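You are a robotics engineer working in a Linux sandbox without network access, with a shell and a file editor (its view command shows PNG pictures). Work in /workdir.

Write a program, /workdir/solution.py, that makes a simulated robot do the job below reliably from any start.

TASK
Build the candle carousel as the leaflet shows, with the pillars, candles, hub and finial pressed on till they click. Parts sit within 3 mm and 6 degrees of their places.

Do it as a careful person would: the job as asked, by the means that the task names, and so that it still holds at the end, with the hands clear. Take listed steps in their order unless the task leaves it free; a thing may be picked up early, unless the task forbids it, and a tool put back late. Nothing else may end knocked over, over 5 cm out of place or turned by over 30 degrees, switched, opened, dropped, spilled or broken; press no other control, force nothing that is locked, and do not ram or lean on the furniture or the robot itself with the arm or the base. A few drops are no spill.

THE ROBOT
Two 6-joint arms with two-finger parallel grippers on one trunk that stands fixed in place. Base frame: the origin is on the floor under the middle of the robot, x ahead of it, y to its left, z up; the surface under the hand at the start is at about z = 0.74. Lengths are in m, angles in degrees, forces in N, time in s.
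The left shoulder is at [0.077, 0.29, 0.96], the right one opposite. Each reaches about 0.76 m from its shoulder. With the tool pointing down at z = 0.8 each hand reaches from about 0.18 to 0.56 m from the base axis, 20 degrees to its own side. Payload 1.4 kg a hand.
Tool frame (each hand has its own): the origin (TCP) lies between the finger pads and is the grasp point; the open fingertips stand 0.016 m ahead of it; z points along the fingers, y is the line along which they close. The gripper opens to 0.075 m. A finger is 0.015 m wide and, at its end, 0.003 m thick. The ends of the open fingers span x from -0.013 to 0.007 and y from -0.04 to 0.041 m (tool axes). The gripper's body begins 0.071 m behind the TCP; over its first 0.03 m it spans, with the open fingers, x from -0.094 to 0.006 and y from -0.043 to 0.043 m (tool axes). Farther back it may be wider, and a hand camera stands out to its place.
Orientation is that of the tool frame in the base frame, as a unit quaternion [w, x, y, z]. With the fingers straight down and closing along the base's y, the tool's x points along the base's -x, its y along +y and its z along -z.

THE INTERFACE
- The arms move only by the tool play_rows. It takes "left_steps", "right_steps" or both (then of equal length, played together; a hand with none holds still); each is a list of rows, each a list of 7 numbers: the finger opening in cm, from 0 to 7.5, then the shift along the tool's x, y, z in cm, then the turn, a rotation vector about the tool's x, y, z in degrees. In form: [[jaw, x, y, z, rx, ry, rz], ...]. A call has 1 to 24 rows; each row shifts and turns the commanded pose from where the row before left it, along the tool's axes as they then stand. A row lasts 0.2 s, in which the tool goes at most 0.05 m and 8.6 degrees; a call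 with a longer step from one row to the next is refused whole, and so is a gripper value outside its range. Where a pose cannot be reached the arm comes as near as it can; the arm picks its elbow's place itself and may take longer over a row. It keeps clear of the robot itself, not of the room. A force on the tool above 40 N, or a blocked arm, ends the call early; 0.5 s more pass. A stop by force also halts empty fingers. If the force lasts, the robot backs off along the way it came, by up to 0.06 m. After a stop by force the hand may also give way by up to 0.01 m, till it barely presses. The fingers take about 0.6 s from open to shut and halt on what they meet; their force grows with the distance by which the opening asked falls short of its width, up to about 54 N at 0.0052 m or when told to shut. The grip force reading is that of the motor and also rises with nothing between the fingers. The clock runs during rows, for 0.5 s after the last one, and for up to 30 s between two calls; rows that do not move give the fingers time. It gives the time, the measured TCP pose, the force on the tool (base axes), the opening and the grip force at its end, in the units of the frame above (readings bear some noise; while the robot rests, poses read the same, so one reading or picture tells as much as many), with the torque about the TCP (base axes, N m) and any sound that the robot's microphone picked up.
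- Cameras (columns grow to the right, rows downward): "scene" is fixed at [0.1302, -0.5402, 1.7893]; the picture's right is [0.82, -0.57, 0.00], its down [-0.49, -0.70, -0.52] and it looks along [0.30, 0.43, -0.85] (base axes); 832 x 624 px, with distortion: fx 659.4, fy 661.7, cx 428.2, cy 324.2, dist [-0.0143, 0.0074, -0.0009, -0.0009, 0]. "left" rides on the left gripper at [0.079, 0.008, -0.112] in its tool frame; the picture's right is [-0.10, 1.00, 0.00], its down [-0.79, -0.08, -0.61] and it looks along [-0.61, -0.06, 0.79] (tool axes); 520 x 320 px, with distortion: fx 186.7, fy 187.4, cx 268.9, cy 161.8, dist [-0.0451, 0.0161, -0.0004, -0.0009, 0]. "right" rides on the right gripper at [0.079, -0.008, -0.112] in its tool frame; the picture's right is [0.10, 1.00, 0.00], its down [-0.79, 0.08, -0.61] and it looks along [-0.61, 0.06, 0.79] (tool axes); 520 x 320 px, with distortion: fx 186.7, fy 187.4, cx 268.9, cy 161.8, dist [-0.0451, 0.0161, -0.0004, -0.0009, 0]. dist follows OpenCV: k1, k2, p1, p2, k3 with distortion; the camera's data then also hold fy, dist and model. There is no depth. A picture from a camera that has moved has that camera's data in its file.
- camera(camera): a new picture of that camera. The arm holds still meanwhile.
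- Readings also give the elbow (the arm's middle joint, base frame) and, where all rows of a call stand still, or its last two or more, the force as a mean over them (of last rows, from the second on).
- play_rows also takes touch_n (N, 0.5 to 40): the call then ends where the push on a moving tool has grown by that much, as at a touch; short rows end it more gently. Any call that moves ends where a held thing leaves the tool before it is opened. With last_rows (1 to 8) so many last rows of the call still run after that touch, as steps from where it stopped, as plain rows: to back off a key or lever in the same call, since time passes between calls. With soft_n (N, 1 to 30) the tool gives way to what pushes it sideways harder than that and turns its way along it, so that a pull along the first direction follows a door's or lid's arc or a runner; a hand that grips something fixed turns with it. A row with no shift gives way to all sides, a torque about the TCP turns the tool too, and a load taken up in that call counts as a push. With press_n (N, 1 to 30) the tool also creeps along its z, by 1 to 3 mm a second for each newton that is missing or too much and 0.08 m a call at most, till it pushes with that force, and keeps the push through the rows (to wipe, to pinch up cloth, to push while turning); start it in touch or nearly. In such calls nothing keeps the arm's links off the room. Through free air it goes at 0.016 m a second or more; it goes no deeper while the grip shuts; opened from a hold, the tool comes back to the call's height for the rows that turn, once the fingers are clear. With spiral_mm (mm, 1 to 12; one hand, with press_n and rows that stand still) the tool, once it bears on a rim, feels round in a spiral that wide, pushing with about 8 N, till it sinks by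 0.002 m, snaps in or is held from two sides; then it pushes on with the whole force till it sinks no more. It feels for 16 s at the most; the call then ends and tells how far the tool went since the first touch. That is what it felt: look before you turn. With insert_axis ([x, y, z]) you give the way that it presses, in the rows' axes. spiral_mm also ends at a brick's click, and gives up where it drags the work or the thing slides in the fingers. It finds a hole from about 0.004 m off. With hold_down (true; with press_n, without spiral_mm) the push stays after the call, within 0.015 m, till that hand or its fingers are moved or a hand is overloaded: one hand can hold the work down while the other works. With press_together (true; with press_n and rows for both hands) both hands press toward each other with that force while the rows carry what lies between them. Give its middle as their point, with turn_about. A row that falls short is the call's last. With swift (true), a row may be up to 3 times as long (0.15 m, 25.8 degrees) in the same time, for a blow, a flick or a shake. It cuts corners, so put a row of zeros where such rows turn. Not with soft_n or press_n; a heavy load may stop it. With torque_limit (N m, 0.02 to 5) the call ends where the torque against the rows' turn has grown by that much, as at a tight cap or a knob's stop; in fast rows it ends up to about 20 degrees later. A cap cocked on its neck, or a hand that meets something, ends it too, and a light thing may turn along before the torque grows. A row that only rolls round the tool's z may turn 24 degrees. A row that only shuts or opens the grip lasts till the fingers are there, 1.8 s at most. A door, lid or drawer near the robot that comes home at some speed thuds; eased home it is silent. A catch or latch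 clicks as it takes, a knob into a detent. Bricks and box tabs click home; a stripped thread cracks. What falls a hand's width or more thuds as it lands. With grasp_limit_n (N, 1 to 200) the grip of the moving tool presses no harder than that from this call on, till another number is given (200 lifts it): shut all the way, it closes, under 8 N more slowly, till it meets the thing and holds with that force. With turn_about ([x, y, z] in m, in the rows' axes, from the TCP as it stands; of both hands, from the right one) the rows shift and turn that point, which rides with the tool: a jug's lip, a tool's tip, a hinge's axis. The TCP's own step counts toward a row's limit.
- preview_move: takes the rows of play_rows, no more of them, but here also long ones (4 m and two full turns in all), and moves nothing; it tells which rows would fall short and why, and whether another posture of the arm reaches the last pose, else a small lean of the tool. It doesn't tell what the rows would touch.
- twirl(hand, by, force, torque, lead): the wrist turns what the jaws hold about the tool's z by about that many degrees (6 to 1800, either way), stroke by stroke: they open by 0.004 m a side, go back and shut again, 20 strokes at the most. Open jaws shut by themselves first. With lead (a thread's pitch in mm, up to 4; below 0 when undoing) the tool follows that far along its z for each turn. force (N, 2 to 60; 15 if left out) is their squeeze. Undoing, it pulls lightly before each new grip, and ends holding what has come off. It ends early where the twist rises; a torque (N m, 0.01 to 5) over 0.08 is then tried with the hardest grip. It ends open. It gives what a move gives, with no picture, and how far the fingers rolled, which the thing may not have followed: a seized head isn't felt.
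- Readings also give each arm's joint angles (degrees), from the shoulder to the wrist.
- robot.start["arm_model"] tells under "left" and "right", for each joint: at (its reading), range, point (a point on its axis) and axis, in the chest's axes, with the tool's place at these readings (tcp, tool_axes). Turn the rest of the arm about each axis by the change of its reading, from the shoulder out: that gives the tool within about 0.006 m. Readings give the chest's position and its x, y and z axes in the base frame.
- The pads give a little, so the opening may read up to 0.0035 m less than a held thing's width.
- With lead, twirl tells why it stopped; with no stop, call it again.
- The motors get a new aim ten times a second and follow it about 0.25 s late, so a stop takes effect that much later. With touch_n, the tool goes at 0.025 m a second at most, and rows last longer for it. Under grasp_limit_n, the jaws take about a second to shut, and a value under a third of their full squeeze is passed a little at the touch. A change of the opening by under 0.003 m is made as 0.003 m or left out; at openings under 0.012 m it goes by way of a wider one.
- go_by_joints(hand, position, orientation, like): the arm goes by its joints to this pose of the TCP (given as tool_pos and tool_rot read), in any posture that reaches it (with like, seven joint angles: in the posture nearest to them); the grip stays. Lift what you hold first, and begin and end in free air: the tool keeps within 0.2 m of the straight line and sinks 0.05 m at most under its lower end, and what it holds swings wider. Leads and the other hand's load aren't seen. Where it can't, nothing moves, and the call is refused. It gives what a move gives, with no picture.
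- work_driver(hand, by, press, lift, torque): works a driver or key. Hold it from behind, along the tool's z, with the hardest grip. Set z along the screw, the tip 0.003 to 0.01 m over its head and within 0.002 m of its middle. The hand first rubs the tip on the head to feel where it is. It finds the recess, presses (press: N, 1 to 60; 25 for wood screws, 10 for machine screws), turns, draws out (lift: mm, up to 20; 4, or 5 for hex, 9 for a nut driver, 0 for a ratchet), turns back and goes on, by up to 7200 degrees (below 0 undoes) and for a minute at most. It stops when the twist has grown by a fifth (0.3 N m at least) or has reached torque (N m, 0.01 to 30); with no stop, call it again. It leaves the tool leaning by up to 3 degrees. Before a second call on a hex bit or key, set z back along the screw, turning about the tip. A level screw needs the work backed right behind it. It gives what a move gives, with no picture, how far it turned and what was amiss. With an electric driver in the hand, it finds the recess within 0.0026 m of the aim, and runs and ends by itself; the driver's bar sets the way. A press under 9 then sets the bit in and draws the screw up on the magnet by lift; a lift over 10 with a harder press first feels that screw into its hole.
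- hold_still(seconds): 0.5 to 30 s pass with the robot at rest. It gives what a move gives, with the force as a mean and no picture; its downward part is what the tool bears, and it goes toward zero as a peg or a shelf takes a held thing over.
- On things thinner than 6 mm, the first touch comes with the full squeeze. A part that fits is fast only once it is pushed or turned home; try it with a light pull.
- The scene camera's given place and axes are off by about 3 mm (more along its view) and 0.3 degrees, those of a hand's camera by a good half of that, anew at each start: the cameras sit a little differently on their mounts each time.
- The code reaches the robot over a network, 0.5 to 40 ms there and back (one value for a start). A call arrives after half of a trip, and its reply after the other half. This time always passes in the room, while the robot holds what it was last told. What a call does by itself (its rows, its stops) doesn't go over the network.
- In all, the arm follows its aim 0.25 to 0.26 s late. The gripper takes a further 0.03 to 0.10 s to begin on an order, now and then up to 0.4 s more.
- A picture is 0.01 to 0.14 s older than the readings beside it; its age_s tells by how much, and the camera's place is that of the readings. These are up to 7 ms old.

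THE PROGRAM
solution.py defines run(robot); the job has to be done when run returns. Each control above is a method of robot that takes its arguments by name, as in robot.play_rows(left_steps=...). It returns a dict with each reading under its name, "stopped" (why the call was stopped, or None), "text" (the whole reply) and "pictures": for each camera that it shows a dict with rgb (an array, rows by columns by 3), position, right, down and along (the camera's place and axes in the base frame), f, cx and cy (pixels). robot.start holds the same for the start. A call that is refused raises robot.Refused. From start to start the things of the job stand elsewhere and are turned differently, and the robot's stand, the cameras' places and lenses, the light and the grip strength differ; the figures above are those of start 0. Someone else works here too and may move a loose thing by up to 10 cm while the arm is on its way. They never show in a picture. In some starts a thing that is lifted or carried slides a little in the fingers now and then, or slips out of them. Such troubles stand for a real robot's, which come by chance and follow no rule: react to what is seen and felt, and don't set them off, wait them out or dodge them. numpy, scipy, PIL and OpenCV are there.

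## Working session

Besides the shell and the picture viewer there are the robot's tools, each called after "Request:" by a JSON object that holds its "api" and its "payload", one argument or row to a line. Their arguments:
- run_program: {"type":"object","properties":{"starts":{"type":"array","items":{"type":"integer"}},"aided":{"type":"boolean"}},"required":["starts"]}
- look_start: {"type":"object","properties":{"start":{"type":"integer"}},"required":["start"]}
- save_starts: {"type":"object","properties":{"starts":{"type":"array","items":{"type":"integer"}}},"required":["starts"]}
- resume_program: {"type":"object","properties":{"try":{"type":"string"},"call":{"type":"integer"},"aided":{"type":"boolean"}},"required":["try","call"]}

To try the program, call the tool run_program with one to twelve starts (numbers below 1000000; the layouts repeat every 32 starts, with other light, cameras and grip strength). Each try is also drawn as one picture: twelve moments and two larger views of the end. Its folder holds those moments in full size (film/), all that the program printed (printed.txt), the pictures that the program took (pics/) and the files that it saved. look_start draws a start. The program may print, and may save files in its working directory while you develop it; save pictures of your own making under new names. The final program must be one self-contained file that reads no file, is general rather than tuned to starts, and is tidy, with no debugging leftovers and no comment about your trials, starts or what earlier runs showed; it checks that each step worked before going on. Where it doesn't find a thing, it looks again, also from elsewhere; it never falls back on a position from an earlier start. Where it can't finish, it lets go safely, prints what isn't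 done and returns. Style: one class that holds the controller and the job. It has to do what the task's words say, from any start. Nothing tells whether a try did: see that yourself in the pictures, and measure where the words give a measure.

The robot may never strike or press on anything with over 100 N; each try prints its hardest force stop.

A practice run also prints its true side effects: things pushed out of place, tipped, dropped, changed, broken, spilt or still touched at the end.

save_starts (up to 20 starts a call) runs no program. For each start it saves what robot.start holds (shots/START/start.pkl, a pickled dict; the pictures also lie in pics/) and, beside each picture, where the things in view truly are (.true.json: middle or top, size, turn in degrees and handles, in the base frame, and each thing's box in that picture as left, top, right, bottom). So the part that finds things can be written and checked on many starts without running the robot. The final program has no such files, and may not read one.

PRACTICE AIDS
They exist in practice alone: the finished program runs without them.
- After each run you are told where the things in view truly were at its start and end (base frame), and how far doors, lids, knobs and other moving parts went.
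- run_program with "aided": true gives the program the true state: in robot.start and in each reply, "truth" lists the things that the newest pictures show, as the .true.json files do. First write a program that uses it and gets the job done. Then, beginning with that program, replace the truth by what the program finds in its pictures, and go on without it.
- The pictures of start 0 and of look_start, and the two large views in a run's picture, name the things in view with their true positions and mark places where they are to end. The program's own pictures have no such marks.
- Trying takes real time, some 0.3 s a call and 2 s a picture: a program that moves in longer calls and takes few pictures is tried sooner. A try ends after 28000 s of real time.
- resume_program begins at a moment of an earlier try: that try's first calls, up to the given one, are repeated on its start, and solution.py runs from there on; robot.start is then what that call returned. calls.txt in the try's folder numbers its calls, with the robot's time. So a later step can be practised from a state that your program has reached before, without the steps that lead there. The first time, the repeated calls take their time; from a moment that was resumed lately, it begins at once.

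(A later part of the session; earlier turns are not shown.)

```bash
cd /workdir; ls; ls runs | tail -12; cat runs/056_start101/printed.txt; ls runs/056_start101 runs/056_start101/pics | head -100
```

```text
RESUME
__pycache__
build.py
calib0.pkl
calib1.pkl
collect.py
colours.py
data
dev.py
devshapes.py
ed.py
exp.py
exp_drag.py
exp_pinch.py
exp_press.py
exp_trunk.py
exp_walk.py
explib.py
final.py
final_v56.py
finalize.py
job.py
kin.py
lg.sh
mkworld.py
mock.py
mont.py
moves.py
old
params.json
pics
play.pkl
pops.py
probe.pkl
probe2.pkl
prof.py
rect.py
runs
shapefit.py
shots
show.py
slide_cases
sol_dev.py
solution.py
src
src_v46
src_v49
src_v50
src_v52
src_v53
src_v55
src_v56
start0
t3.py
t4.py
t5.py
t6.py
t7.py
t8.py
t9.py
t_a.py
t_at.py
t_b.py
t_ck.py
t_cov.py
t_det.py
t_dn.py
t_drag.py
t_dz.py
t_far.py
t_fr.py
t_goal.py
t_h.py
t_k.py
t_mock.py
t_pf.py
t_pick.py
t_pick2.py
t_pl.py
t_plan.py
t_press.py
t_rep.py
t_risk.py
t_rod.py
t_rp.py
t_rt.py
t_slide.py
t_tab.py
t_tq.py
t_trunk.py
t_view.py
t_walk.py
t_walk2.py
t_walk3.py
t_walk4.py
t_walk5.py
t_why.py
topview.py
trunk.pkl
v
world0.pkl
055_start80
055_start89
056_start100
056_start101
056_start102
056_start103
056_start104
056_start105
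056_start106
056_start107
056_start108
056_start109
Setback: the turntable lies otherwise than expected
Setback: the jaws missed the turntable
Not done: 1 x turntable not built in, 3 x tree not built in, 3 x pillar not built in, 3 x candle not built in, 1 x yoke not built in, 1 x hub not built in, 6 x vane not built in, 1 x finial not built in
runs/056_start101:
calls.txt
film
film.png
pics
printed.txt
solution.py

runs/056_start101/pics:
000_left.json
000_left.png
000_right.json
000_right.png
000_scene.json
000_scene.png
002_scene.json
002_scene.png
005_scene.json
005_scene.png
009_scene.json
009_scene.png
012_left.json
012_left.png
014_left.json
014_left.png
018_left.json
018_left.png
021_left.json
021_left.png
025_right.json
025_right.png
027_right.json
027_right.png
030_right.json
030_right.png
034_right.json
034_right.png
039_scene.json
039_scene.png
042_scene.json
042_scene.png
045_left.json
045_left.png
047_left.json
047_left.png
053_left.json
053_left.png
056_left.json
056_left.png
057_scene.json
057_scene.png
063_left.json
063_left.png
065_scene.json
065_scene.png
067_scene.json
067_scene.png
072_right.json
072_right.png
074_scene.json
074_scene.png
078_right.json
078_right.png
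080_right.json
080_right.png
090_scene.json
090_scene.png
091_scene.json
091_scene.png
092_scene.json
092_scene.png
093_scene.json
093_scene.png
094_scene.json
094_scene.png
095_scene.json
095_scene.png
096_scene.json
096_scene.png
097_scene.json
097_scene.png
098_scene.json
098_scene.png
099_scene.json
099_scene.png
100_scene.json
100_scene.png
102_scene.json
102_scene.png
103_scene.json
103_scene.png
104_scene.json
104_scene.png
106_scene.json
106_scene.png
107_scene.json
107_scene.png
108_scene.json
108_scene.png
109_scene.json
```

```bash
cd /workdir; wc -l src/*; cat src/i_job.py
```

```text
      0 src/__pycache__
     97 src/a2_kinematics.py
    122 src/a_geometry.py
     54 src/b2_parts.py
    158 src/b_shapes.py
    121 src/c_camera.py
    192 src/d2_detect.py
    148 src/d_fit.py
    176 src/e2_grips.py
    146 src/e_body.py
    345 src/f_control.py
    252 src/g_find.py
    241 src/h_plan.py
    547 src/i_job.py
   2599 total
    # ------------------------------------------------------------ handling

    def engage(self, arm, jaw):
        """Get the other arm out of the way and choose this one's opening."""
        self.park(self.other(arm))
        arm.jaw = jaw

    def close_in(self, move, jaw):
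        """Bring the open jaws close to a part and look at it, following it if it has moved."""
        arm, part = move.arm, move.part
        self.engage(arm, jaw)
        for _ in range(2):
            expected = part.T
            self.travel(arm, backed(expected @ move.hold))
            view = self.look(arm)
            self.review(view, part if part.kind in self.fallen else None)
            self.note("confirm", part.kind, "%.2f/%d" % agreement(view.cache["found"], part), part in self.things, gap(expected, part.T)[:3] / MM, gap(expected, part.T)[3:] / DEG)
            if part not in self.things or np.isinf(self.rate(arm, part.T @ move.hold, jaw, self.solids(part), ease=1)):
                raise Trouble(f"the {part.kind} lies otherwise than expected")
            if alike(part.kind, expected, part.T):
                break

    def lose(self, part):
        """Forget where a part is, so that it is looked for anew, lying in any way."""
        self.assume(part, part.T, None, FIRM)
        self.things = [thing for thing in self.things if thing is not part]
        self.fallen.add(part.kind)
        part.seat = None

    def grasp(self, move):
        """Take hold of a part, if it lies as the move expects."""
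        arm, part = move.arm, move.part
        self.attempt = part.T @ move.hold
        self.close_in(move, move.grip.opening or JAWS[part.kind])
        self.glide(arm, part.T @ move.hold, 0.008)
        self.look(arm)
        self.settle(arm, part.T @ move.hold, 1 * MM, 1.2 * MM)
        if np.linalg.norm(gap(arm.hand.T, part.T @ move.hold)[:3]) > 4 * MM:
            self.note("kept", gap(arm.hand.T, part.T @ move.hold)[:3] / MM, arm.force)
            self.glide(arm, backed(arm.hand.T))
            raise Trouble(f"something keeps the jaws from the {part.kind}")
        self.shut(move)

    def shut(self, move):
        """Shut the jaws on a part. Where they come askew: gently at first, and hard once it is off its support."""
        arm, part, grip, jaw = move.arm, move.part, move.grip, move.arm.jaw
        point = apply(move.hold @ inv(grip.hold), grip.point)
        held = inv(arm.hand.T) @ part.T @ grip.hold @ inv((grip.becomes or grip).hold)
        if grip.becomes or grip.askew:
            self.set_jaw(arm, 0, grasp_limit_n=GENTLE)
            self.note("gentle", round(arm.opening / MM, 1))
            self.play(arm, [raised(arm.command, 8 * MM)], firm=True)
        self.set_jaw(arm, 0, grasp_limit_n=200)
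        self.note("shut", round(arm.opening / MM, 1), round((grip.width or 0) / MM, 1), gap(part.T @ move.hold, arm.hand.T)[:3] / MM)
        misfit = abs(arm.opening + PAD_GIVE - grip.width) if grip.width else 0
        if arm.opening < EMPTY or misfit > (5 if grip.askew else 3.5) * MM:
            self.let_go(arm, jaw)
            if not part.seat:
                self.lose(part)
            raise Trouble(f"the jaws missed the {part.kind}")
        axis = long_axis(part.kind, held)
        R = swing(unit(Y - axis * axis[1]), Y) @ held[:3, :3]
        if part.kind == "vane" and arm.opening < SQUARE:
            face = R[:, np.abs(R[1]).argmax()]
            R = swing(face * np.sign(face[1]), Y) @ R
        doubt = IN_HAND * (1 + grip.askew) + (part.kind == "yoke") * np.r_[0, 0, 0, 3 * DEG * np.abs(R[:, 2])]
        doubt += spread(1, 6) * (grip.width is None)
        self.assume(part, arm.hand.T @ pose(apply(held, point) * (1, 0, 1) - R @ point, R), arm.hand, doubt, point)
        arm.load = part

    def let_go(self, arm, jaw):
        arm.load = None
        self.set_jaw(arm, jaw)
        self.glide(arm, backed(arm.hand.T))

    def check_load(self, arm, view):
        """Find what the hand holds anew if a picture shows that it has slid. Tells whether it has stayed put."""
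        part, before, doubt = arm.load, arm.load.local, self.doubt(arm.load)
        self.check_built(self.align(view))
        self.note("load", "%.2f/%d" % agreement(view.cache["found"], part))
        if not shows(view, part, 0.5):
            slides = self.rng.normal(0, np.maximum(SLIDE, 2 * doubt), (4000, 6)) * self.rng.uniform(0.2, 1, (4000, 1))
            hits, best = math.prod(agreement(view.cache["found"], part)), None
            self.things.remove(part)
            canvas = make_canvas(view, self.things + self.robot_parts, self.table)
            self.probe.kind, self.probe.shape = part.kind, part.shape
            sightings = [self.sight(canvas, part.T @ spin(turn * DEG), arm.hand, 0)
                         for turn in ((0, -8, 8, -16, 16) if part.kind == "yoke" else (0,))]
            sightings.append(self.best_sighting(canvas, arm.hand.T @ nudged(pose(), slides) @ before, arm.hand, 0))
            self.things.append(part)
            self.note("SLID?", "%.0f" % hits, *["%.2f/%.0f" % (one.share, one.hits) for one in sightings])
            for sighting in sightings:
                if sighting.share > 0.4 and sighting.hits > (1.25 * hits + 4) * (1 if sighting.share > 0.6 else 1.6):
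                    hits, best = sighting.hits, nearest_turn(sighting.T, part.T, SYMMETRY.get(part.kind))
            if best is not None:
                self.assume(part, best, arm.hand, IN_HAND, apply(inv(best), arm.hand.T[:3, 3]))
                self.align(view)
                self.note("SLID", gap(before, part.local)[:3] / MM, gap(before, part.local)[3:] / DEG)
        change = gap(before, part.local)
        return np.linalg.norm(change[:3]) < 4 * MM and np.linalg.norm(change[3:]) < 5 * DEG

    def carrying(self, arm, T, near):
        """The tool's pose, close to `near`, that gives the load pose T or one that is as good."""
        return nearest_turn(T, near @ arm.load.local, KEYED.get(arm.load.kind)) @ inv(arm.load.local)

    def bear(self, arm, tool, force):
        """The command that presses the load down with this force while the tool is at that pose."""
        return straining(arm, tool, apply(tool, arm.load.local[:3, 3]), force)

    def descend(self, arm, tool, depth):
        """Lower the load in small steps to so far past the pose of its first touch. Returns how deep it got.

        Above the mouth the steps centre the load; below it they bear down a notch harder whenever it sticks.
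        """
        tip, notch = apply(arm.load.local, TIPS.get(arm.load.kind, np.zeros(3))), 3.5 * MM / softness(arm, arm.joints)
        lag, centring, sinking, force, height = gap(arm.hand.anchor, arm.command)[:3], np.zeros(3), 0.0, 0.0, np.inf
        most = 1.3 if tool[2, 3] > TABLE_Z + YOKE_TOP + 30 * MM else 2.7
        trace = []
        for count in range(28):
            miss = apply(arm.hand.T, tip) - apply(tool, tip)
            sank, height, aside = height - miss[2], miss[2], miss * (1, 1, 0)
            stuck, astray = sank < 0.6 * MM, aside - within(aside, 1.2 * MM)
            trace.append("%.1f,%.1f,%.1f/%.1f" % (*(miss / MM), force))
            if height < -depth or stuck and (force > most or height < min(2 * MM - depth, -SUNK)):
                break
            if height > 3.5 * MM and count > 13:
                self.note("way", *trace)
                raise Trouble(f"something is in the way of the {arm.load.kind}")
            step = 3.5 * MM if 3 * MM - depth < height < -4 * MM or height > 9 * MM else 2 * MM
            if height > 2.5 * MM:
                waiting = np.linalg.norm(aside) > 1.2 * MM and height < 6 * MM and count < 10
                centring = within(centring - 0.7 * aside, 10 * MM)
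                sinking = min(sinking + (stuck and not waiting) * 1.5 * MM, 9 * MM)
                step = 0 if waiting else step - min(np.linalg.norm(aside) / 2, 1 * MM)
            else:
                centring = within(centring - 0.6 * astray, 10 * MM)
                force = force + notch if stuck else force / 2 if sank > 1.2 * MM else force
            goal = pose(lag + centring - sinking * Z) @ self.bear(arm, raised(tool, height - step), force)
            if not self.play(arm, line(arm.command, goal, 0.008)):
                raise Trouble(f"the {arm.name} arm falls short")
        self.note("down", len(trace), *[t for t in trace if float(t.split(",")[2].split("/")[0]) < 3.5])
        return -height

    def enter(self, arm, mouth, near, depth, dabs):
        """Bring the load to the pose at which it first touches, and dab about there till it sinks in."""
        expected, host = mouth.T, mouth.host
        for count, aim in enumerate(SEARCH[:dabs]):
            self.glide(arm, self.carrying(arm, raised(mouth.T, 13 * MM), near), 0.006)
            if count % 3 == 1:
                self.review(self.look())
            view = self.picture(arm)
            if count and host in self.rotor() and arm.load.kind in POKES:
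                self.find_spin(view, self.first("turntable"), math.pi / len(SYMMETRY[host.kind]), 5)
            self.check_load(arm, view)
            if not self.stays(mouth, expected, 12 * MM):
                raise Trouble(f"the place for the {arm.load.kind} has moved")
            tool = pose(aim) @ self.carrying(arm, mouth.T, near)
            if self.descend(arm, tool, depth) > SUNK:
                return
            self.pull(arm, raised(tool, 16 * MM))
            self.jostle(host)
            self.loosen(arm.load, IN_HAND / 2)
        raise Trouble(f"the {arm.load.kind} would not go in")

    def stays(self, place, T, tolerance):
        """Whether a place is still about there."""
        return (place.host is None or place.host in self.things) and np.linalg.norm(gap(place.T, T)[:3]) < tolerance

    def pull(self, arm, tool):
        """Raise the load to this pose of the tool against friction."""
        for force in (0.7, 1.5, 3):
            self.play(arm, line(arm.command, self.bear(arm, tool, -force), 0.015))
            if arm.hand.T[2, 3] > tool[2, 3] - 1.5 * MM:
                break

    def jostle(self, thing):
        """Allow for what a touch does to the thing and to those that bear it."""
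        while thing is not None:
            self.loosen(thing, PLAY.get(thing.kind, FIRM) if thing.play is None else thing.play)
            thing = thing.parent

    def push_home(self, arm, place, near, forces):
        """Press the load straight down onto its seat with these forces. Tells whether it has clicked."""
        offset = arm.load.T[:3, 3] - place.T[:3, 3]
        point = place.T[:3, 3] + within(offset * (1, 1, 0), 1 * MM) + offset * Z
        upright = self.carrying(arm, pose(point, place.T[:3, :3]), near)
        self.note("home", offset / MM, gap(upright, arm.hand.T)[3:] / DEG, "soft %.1f" % (softness(arm, arm.joints) / MM))
        clicked = self.press(arm, upright, point, forces)
        self.jostle(place.host)
        return clicked and place.clicks

    def press(self, arm, tool, point, forces):
        """Bear down at a point with one force after the other, till a click is heard. Tells whether it is."""
        snaps = self.snaps
        for force in np.minimum(forces, min(28, MOST_LEAD / softness(arm, arm.joints))):
            up, down = (np.linspace(1, force, min(most, round(force / step) + 2))[1:]
                        for most, step in ((14, 1.5), (9, 2.5)))
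            course = np.r_[up, force, force, down[-2::-1], 0.5 if force < 6 else -0.7]
            self.play(arm, list(straining(arm, tool, point, course)), firm=True)
            self.note("push", round(force, 1), gap(tool, arm.hand.T)[:3] / MM, self.snaps - snaps)
            if self.snaps > snaps:
                return True
        return False

    def pin(self, part, place):
        """Take a part to stand on the axis of its place; its height stays to be measured."""
        seen = inv(place.T) @ part.T
        play = PLAY.get(part.kind, FIRM) if part.play is None else part.play
        self.assume(part, raised(nearest_turn(place.T, part.T, KEYED.get(part.kind)), seen[2, 3]), place.host,
                    np.maximum(play, spread(0, 0, 1.5, 2)), TIPS.get(part.kind, np.zeros(3)))

    def release(self, arm, place, clicked):
        """Let go of the load, and count it as built in if it has clicked or is seen to stand in a seat."""
        part, seating = arm.load, place in self.seats[arm.load.kind]
        if place.host is None:
            self.suppose(part, nearest_turn(place.T, part.T, KEYED.get(part.kind)))
            self.restless.add(part)
        else:
            self.pin(part, place)
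        if place in self.seats["yoke"]:
            self.first("turntable").play = GUIDED
            self.pin(self.first("turntable"), self.seats["turntable"][0])
        self.let_go(arm, arm.opening + JAW_PLAY)
        view = self.picture(arm)
        if place.host is not None and place.height(part) > PROUD:
            self.note("high", round(place.height(part) / MM, 1))
            self.pick(view, part, pose(np.outer(np.linspace(-place.height(part), 0, 5), Z)) @ part.anchor)
        if place in self.seats["turntable"] + self.seats["hub"]:
            self.find_spin(view, part, math.pi / len(SYMMETRY[part.kind]))
        self.align(view)
        self.note("RELEASED", part.kind, "%.2f/%d" % agreement(view.cache["found"], part), (inv(place.T) @ part.T)[:3, 3] / MM, "tilt %.1f" % (tilt_of(inv(place.T) @ part.T) / DEG))
        highest = place.depth - 3 * MM if self.pressings.get(part, 0) < 2 else 3 * MM
        part.seat = place if seating and (clicked or shows(view, part, 0.3) and place.height(part) < highest) else None
        if seating:
            self.served.add(place)
        if part.seat and part not in self.pressings:
            sure = clicked and place.height(part) < 1.6 * MM
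            self.pressings[part], self.setbacks = TRUST[part.kind] if sure and place.clicks else 0, 0
        if not part.seat and not shows(view, part, 0.3):
            self.lose(part)
        self.review(view)

    def deliver(self, arm, wish=None):
        """Put the load at the place wished for, or else wherever it can be gripped anew."""
        for _ in range(4):
            place, near = self.destination(arm, wish)
            if wish and place.host is not wish.host:
                self.failures.append(self.attempt)
            self.attempt = near
            mouths = [Place(place.host, raised(place.at, place.depth))]
            if place in self.seats["yoke"]:
                rod = self.first("turntable")
                mouths.insert(0, Place(rod, inv(rod.T) @ pose(apply(rod.T, ROD_TOP), place.T[:3, :3])))
< truncated lines 269-279 >
...g(arm, place.T, near), 1), 0.003))
        else:
            for mouth in mouths:
                self.enter(arm, mouth, near, place.depth - 2.7 * MM, 12 if place in self.seats[arm.load.kind] else 6)
            clicked = self.push_home(arm, place, near, place.forces)
        self.release(arm, place, clicked)

    def lift(self, arm, sure):
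        """Raise the load off the table. Unless the jaws' gap has made sure what it is, a picture has to."""
        part, start = arm.load, arm.hand.T
        self.glide(arm, raised(start, HOVER if sure else HOVER / 2), 0.008)
        for eye in (arm, None):
            view = self.picture(eye)
            self.check_load(arm, view)
            share, count = agreement(view.cache["found"], part)
            if sure or (shows(view, part, 0.35) if eye else share > 0.6 and count > 20):
                return
        self.glide(arm, raised(start, -6 * MM), 0.005)
        self.let_go(arm, arm.opening + JAW_PLAY)
        self.lose(part)
        raise Trouble(f"the jaws do not seem to hold the {part.kind}")

    def draw_out(self, arm, holder):
        """Rock the load up out of its hole, and see that it has not wedged there and taken the holder along."""
        part, start, beat = arm.load, arm.hand.T, np.arange(1, 25)
        upright = pose(part.T[:3, 3], swing(part.T[:3, 2], Z) @ part.T[:3, :3])
        for rock in (1.2 * DEG, 2.5 * DEG, 4 * DEG):
            rocking = rock * np.c_[np.cos(beat), np.sin(beat)] * np.minimum(np.minimum(beat, 24 - beat) / 3, 1)[:, None]
            tools = nudged(upright, np.c_[np.outer(beat * 0.8 * MM, Z), rocking, 0 * beat]) @ inv(part.local)
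            self.play(arm, [self.bear(arm, tool, -1) for tool in tools])
            self.pull(arm, raised(tools[-1], 12 * MM))
            self.jostle(holder)
            view = self.look(arm)
            share, count = agreement(view.cache["found"], *self.riders(holder))
            self.note("DRAWN", holder.kind, "%.2f/%d" % (share, count), gap(start, arm.hand.T)[:3] / MM, gap(tools[-1], arm.hand.T)[3:] / DEG)
            if share > 0.4 or count < 25:
                return
            self.glide(arm, start, 0.005)
        self.suppose(part, part.T, holder)
        self.let_go(arm, JAWS[part.kind])
        raise Trouble(f"the {part.kind} sticks in the {holder.kind}")

    def carry(self, move):
        """Take a part to the place that a move names."""
        self.note("MOVE", move.part.kind, move.arm.name, "cost %.1f" % move.cost, "from", move.part.T[:3, 3] / MM, "to", move.place.host.kind if move.place.host else "table", move.place.T[:3, 3] / MM, "grip", move.grip.point / MM, move.grip.hold[:3, 2].round(2), "askew" * move.grip.askew, "turns" * bool(move.grip.becomes), move.grip.opening or "", move.grip.hold[:3, 1].round(2))
        arm, holder = move.arm, move.part.parent
        self.pressings.pop(move.part, None)
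        self.grasp(move)
        arm.wish = move.place
        if holder is None:
            self.lift(arm, move.grip.width is not None)
        else:
            self.draw_out(arm, holder)
            self.glide(arm, raised(arm.hand.T, HOVER / 2), 0.008)
        self.deliver(arm, move.place)

    def waylay(self, vane, rate):
        """The first good pinch along a creeping vane's way, if any, with the vane's pose there and its time."""
        start, found = vane.anchor, None
        for ahead in range(13, 110 if self.surveyed else 30, 5):
            vane.anchor = crept(start, ahead * rate)
            move = min(self.pinches(vane, moving=True), default=Move())
            if move.cost < 4.8:
                found = move, vane.T, self.time + ahead
                break
        vane.anchor = start
        return found

    def catch(self, move, meeting, due, rate):
        """Hold wide jaws over the pose at which a creeping vane is due, take it there and lay it down anew."""
        if due > self.time + 30:
            self.note("WAIT", meeting[:3, 3] / MM, "cost %.1f due %.1f" % (move.cost, due))
            return self.pause(min(due - self.time - 26, 30))
        arm, self.attempt = move.arm, meeting @ move.hold
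        self.note("CATCH", meeting[:3, 3] / MM, "rate %.1f cost %.1f due %.1f" % (rate / DEG, move.cost, due), arm.name, move.hold[:3, 2].round(2), move.hold[:3, 1].round(2))
        arm.jaw = WIDE
        if self.surveyed:
            self.park(self.other(arm))
        else:
            self.look(arm)
        self.travel(arm, raised(backed(self.attempt, 30 * MM), 20 * MM))
        self.pause(max(due - self.time - SHUTTING - 2.5, 0.5))
        seen = self.time
        move.part.anchor = expected = crept(meeting, rate * (seen - due))
        self.review(self.look(arm))
        vane = move.part = next((thing for thing in self.loose("vane") if tilt_of(inv(expected) @ thing.T) < 20 * DEG
                                 and np.linalg.norm(gap(expected, thing.T) * (1, 1, 1, 0, 0, 0.1)) < 70 * MM), None)
        if vane is None:
            raise Trouble("the creeping vane is not where it was heading")
        self.pause(0.5)
        self.note("caught up", gap(expected, vane.T)[:3] / MM, vane.T[:3, 3] / MM, "lead %.1f" % (self.time - seen + SHUTTING))
        vane.anchor = crept(vane.anchor, rate * (self.time - seen + SHUTTING))
        solids = [(thing.shape, thing.T) for thing in self.things if thing is not vane and thing not in self.restless]
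        if np.isinf(self.rate(arm, vane.T @ move.hold, WIDE, solids, ease=1.5)):
            raise Trouble("the vane has crept out of the jaws' way")
        self.glide(arm, raised(vane.T @ move.hold, -1.5 * MM), 0.01)
        self.settle(arm, raised(vane.T @ move.hold, -1.5 * MM), 5 * MM, 2 * MM)
        self.shut(move)
        self.lift(arm, False)
        self.park(self.other(arm))
        self.review(self.look())
        self.deliver(arm, self.plan_pinch(vane, self.solids(vane), [move]).place)

    def calm(self):
        """Go after the creeping vane that strays most; before the survey, only if it strays. Tells whether it has."""
        rates = self.creeping()
        straying = {vane: self.straying(vane.T, 100 * rate) for vane, rate in rates.items()}
        for vane in sorted(rates, key=straying.get, reverse=True):
            if (self.surveyed or straying[vane]) and (meeting := self.waylay(vane, rates[vane])):
                self.catch(*meeting, rates[vane])
                return True
        return False

    def turn_rotor(self, kind, turn):
        """Push one of the rotor's trees or vanes along with a fingertip."""
        move, rotor = self.plan_poke(kind, turn), self.first("turntable")
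        self.note("POKE", kind, round(turn / DEG), "cost %.1f" % move.cost)
        if move.arm is None:
            raise Trouble("the rotor cannot be turned")
        arm, (lead, touch) = move.arm, np.copysign(POKES[kind][2:], turn)
        offset, self.attempt = move.hold[:3, 3] - self.poke_point(move.part, -lead), move.hold
        self.engage(arm, 0)
        self.travel(arm, raised(move.hold, HOVER))
        self.look(arm)
        angles = np.r_[np.linspace(-lead, turn - touch, math.ceil(abs(turn + lead) / (5 * DEG))), turn - 0.8 * lead]
        tools = pose(offset + [self.poke_point(move.part, angle) for angle in angles], move.hold[:3, :3])
        self.glide(arm, tools[0], 0.008)
        self.settle(arm, tools[0], 2 * MM, 2 * MM)
        self.play(arm, list(reading_for(arm, tools)))
        self.glide(arm, raised(arm.hand.T, HOVER))
        rotor.anchor = rotor.anchor @ spin(turn)
        view = self.picture(arm)
        self.find_spin(view, rotor, 21 * DEG)
        self.align(view)

    # ------------------------------------------------------------ the job

    def built(self):
        return [thing for thing in self.things if thing.seat]

    def unclicked(self):
        """How many more of the built-in parts have to be heard to click."""
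        return sum(part.seat.clicks for part in self.built()) - self.snaps + self.pops

    def amiss(self):
        """The built-in part that is likeliest not to be home, if one is heard or seen not to be."""
        if self.unclicked() > 0:
            parts = [part for part in self.built() if part.seat.clicks]
        else:
            self.pressings.update({part: TRUST[part.kind] for part in self.built() if part.seat.clicks})
            parts = [part for part in self.built()
                     if not part.seat.clicks and part.seat.height(part) > PROUD and self.pressings.get(part, 0) < 2]
        return min(parts, key=lambda part: self.pressings.get(part, 0)) if parts and self.patience else None

    def press_again(self, part):
        """Press once more on a built-in part."""
        self.note("REPRESS", part.kind, part.T[:3, 3] / MM, self.snaps, self.pops, self.unclicked(), round(part.seat.height(part) / MM, 1))
        self.pressings[part], self.patience = self.pressings.get(part, 0) + 1, self.patience - 1
        if part.kind == "pillar" and self.first("yoke").seat:
            return self.press_through_yoke(part)
        seat, start = part.seat, self.station(part, replace(part.seat, at=part.local))
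        move = self.cheapest(part, start, [start], [0])
        if move.arm:
            self.grasp(move)
            self.push_home(move.arm, seat, move.arm.hand.T, seat.forces[1:] if seat.clicks else [seat.force + 2])
            self.release(move.arm, seat, seat.clicks)

    def press_through_yoke(self, pillar):
        """Press a pillar home with a fingertip on the yoke's arm above it."""
        base = self.first("base")
        point = apply(base.T, pillar.seat.at[:3, 3] * (0.92, 0.92, 0) + YOKE_TOP * Z)
        move = Move()
        for turn in sorted(wrap(ALL_ROUND), key=abs) if len(self.vacant("vane")) < 6 else [0]:
            pokes = 1.5 * math.ceil(abs(turn) / POKE - 0.01)
            if move.cost > pokes + 2.5:
                option = self.stroke([(point + 4 * MM * Z, self.solids(turn=turn))], 3 * MM)
                move = min(move, replace(option, cost=option.cost + pokes, turn=turn))
        self.note("THROUGH", "%.1f" % move.cost, round(move.turn / DEG), move.arm and (move.arm.name, move.hold[:3, 2].round(2), move.hold[:3, 1].round(2)))
        if move.cost == np.inf:
            raise Trouble("no finger gets at the yoke")
        if move.turn:
            self.pressings[pillar] -= 0.7
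            return self.turn_rotor("vane", np.clip(move.turn, -POKE, POKE))
        self.attempt = move.hold
        self.engage(move.arm, 0)
        self.travel(move.arm, backed(move.hold))
        self.look(move.arm)
        move.hold[:3, 3] += apply(base.T, pillar.seat.at[:3, 3] * (0.92, 0.92, 0) + YOKE_TOP * Z) - point
        self.glide(move.arm, raised(move.hold, 1 * MM), 0.008)
        self.settle(move.arm, move.hold, 1.5 * MM, 2 * MM)
        self.press(move.arm, raised(move.arm.hand.T, -3 * MM), point, pillar.seat.force + np.array([2, 7]))
        self.glide(move.arm, backed(raised(move.hold, 4 * MM)), 0.008)
        self.jostle(self.first("yoke"))

    def advance(self, kind):
        """Do the next thing toward seating a part of this kind."""
        parts = self.loose(kind)
        if self.first("base") not in self.things:
            return self.search("base", 10)
        if not parts:
            return self.search(kind, 10)
        parts = [part for part in parts if part not in self.restless]
        if not parts:
            return self.pause(5)
        move = kind in ("turntable", "pillar", "yoke") and self.clearing(kind == "yoke") or self.choose(parts)
        if move.part is None:
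            part = parts[self.rng.integers(len(parts))]
            move = self.plan_pinch(part, self.solids(part))
        if move.part is None:
            self.lose(part)
            self.search(kind, 1)
            raise Trouble(f"the hands cannot get at the {kind}")
        if move.turn:
            self.turn_rotor(POKED[kind], np.clip(move.turn, -POKE, POKE))
        else:
            self.carry(move)

    def inspect(self):
        """Look the carousel over from both sides."""
        middle = apply(self.first("base").T, 0.14 * Z)
        for part in self.built():
            self.loosen(part, spread(0, 0, 0.7, 0))
        for arm in self.arms:
            self.engage(arm, WIDE)
            self.travel(arm, self.vantage(arm, middle, 0.3, 0.88, unit((middle - arm.foot) * (1, 1, 0))))
            self.review(self.look(arm))
        self.note("INSPECT", *["%s %.1f" % (part.kind[:3], part.seat.height(part) / MM) for part in self.built()])

    def empty_hands(self):
        """Set down whatever a setback has left in a hand."""
        for arm in self.arms:
            if arm.load and arm.opening < EMPTY:
                self.lose(arm.load)
                arm.load = None
            elif arm.load and arm.load.seat:
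                self.release(arm, arm.load.seat, True)
            elif arm.load:
                wish, arm.wish = arm.wish, None
                self.glide(arm, raised(arm.hand.T, HOVER), 0.008, firm=True)
                self.check_load(arm, self.picture(arm))
                self.deliver(arm, wish)

    def step(self):
        """Look anew and do what is due. Tells whether a last look has found all in place."""
        self.empty_hands()
        self.pause(0.5)
        self.review(self.look() if self.surveyed else self.measure_table(self.look()))
        if self.calm():
            return False
        part, kind = self.amiss(), next((kind for kind in SEATS if self.vacant(kind)), None)
        done, self.inspected = self.inspected and not (part or kind), not (part or kind)
        if not self.surveyed:
            self.survey()
        elif part:
            self.press_again(part)
        elif kind:
            self.advance(kind)
        elif not done:
            self.inspect()
        return done

    def build(self):
        """Take one step after the other, till the job is done or there are too many setbacks in a row."""
        for _ in range(200):
            self.note("STEP", next((kind for kind in SEATS if self.vacant(kind)), None) if self.surveyed else "survey")
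            try:
                if self.setbacks > 10 or self.step():
                    return
            except Trouble as trouble:
                self.note("TROUBLE", trouble)
                self.setbacks += 1
                self.failures.append(self.attempt)
                print("Setback:", trouble)

    def run(self):
        parking = [functools.partial(self.park, arm) for arm in self.arms]
        for step in (self.build, self.empty_hands, self.empty_hands, *parking):
            try:
                step()
            except Trouble as trouble:
                print("Setback:", trouble)
        left = [f"{len(self.vacant(kind))} x {kind} not built in" for kind in SEATS if self.vacant(kind)]
        left += [f"{self.unclicked()} not heard to click"] * (self.unclicked() > 0)
        print("Not done: " + ", ".join(left) if left else "All parts are built in.")wc: src/__pycache__: Is a directory
```

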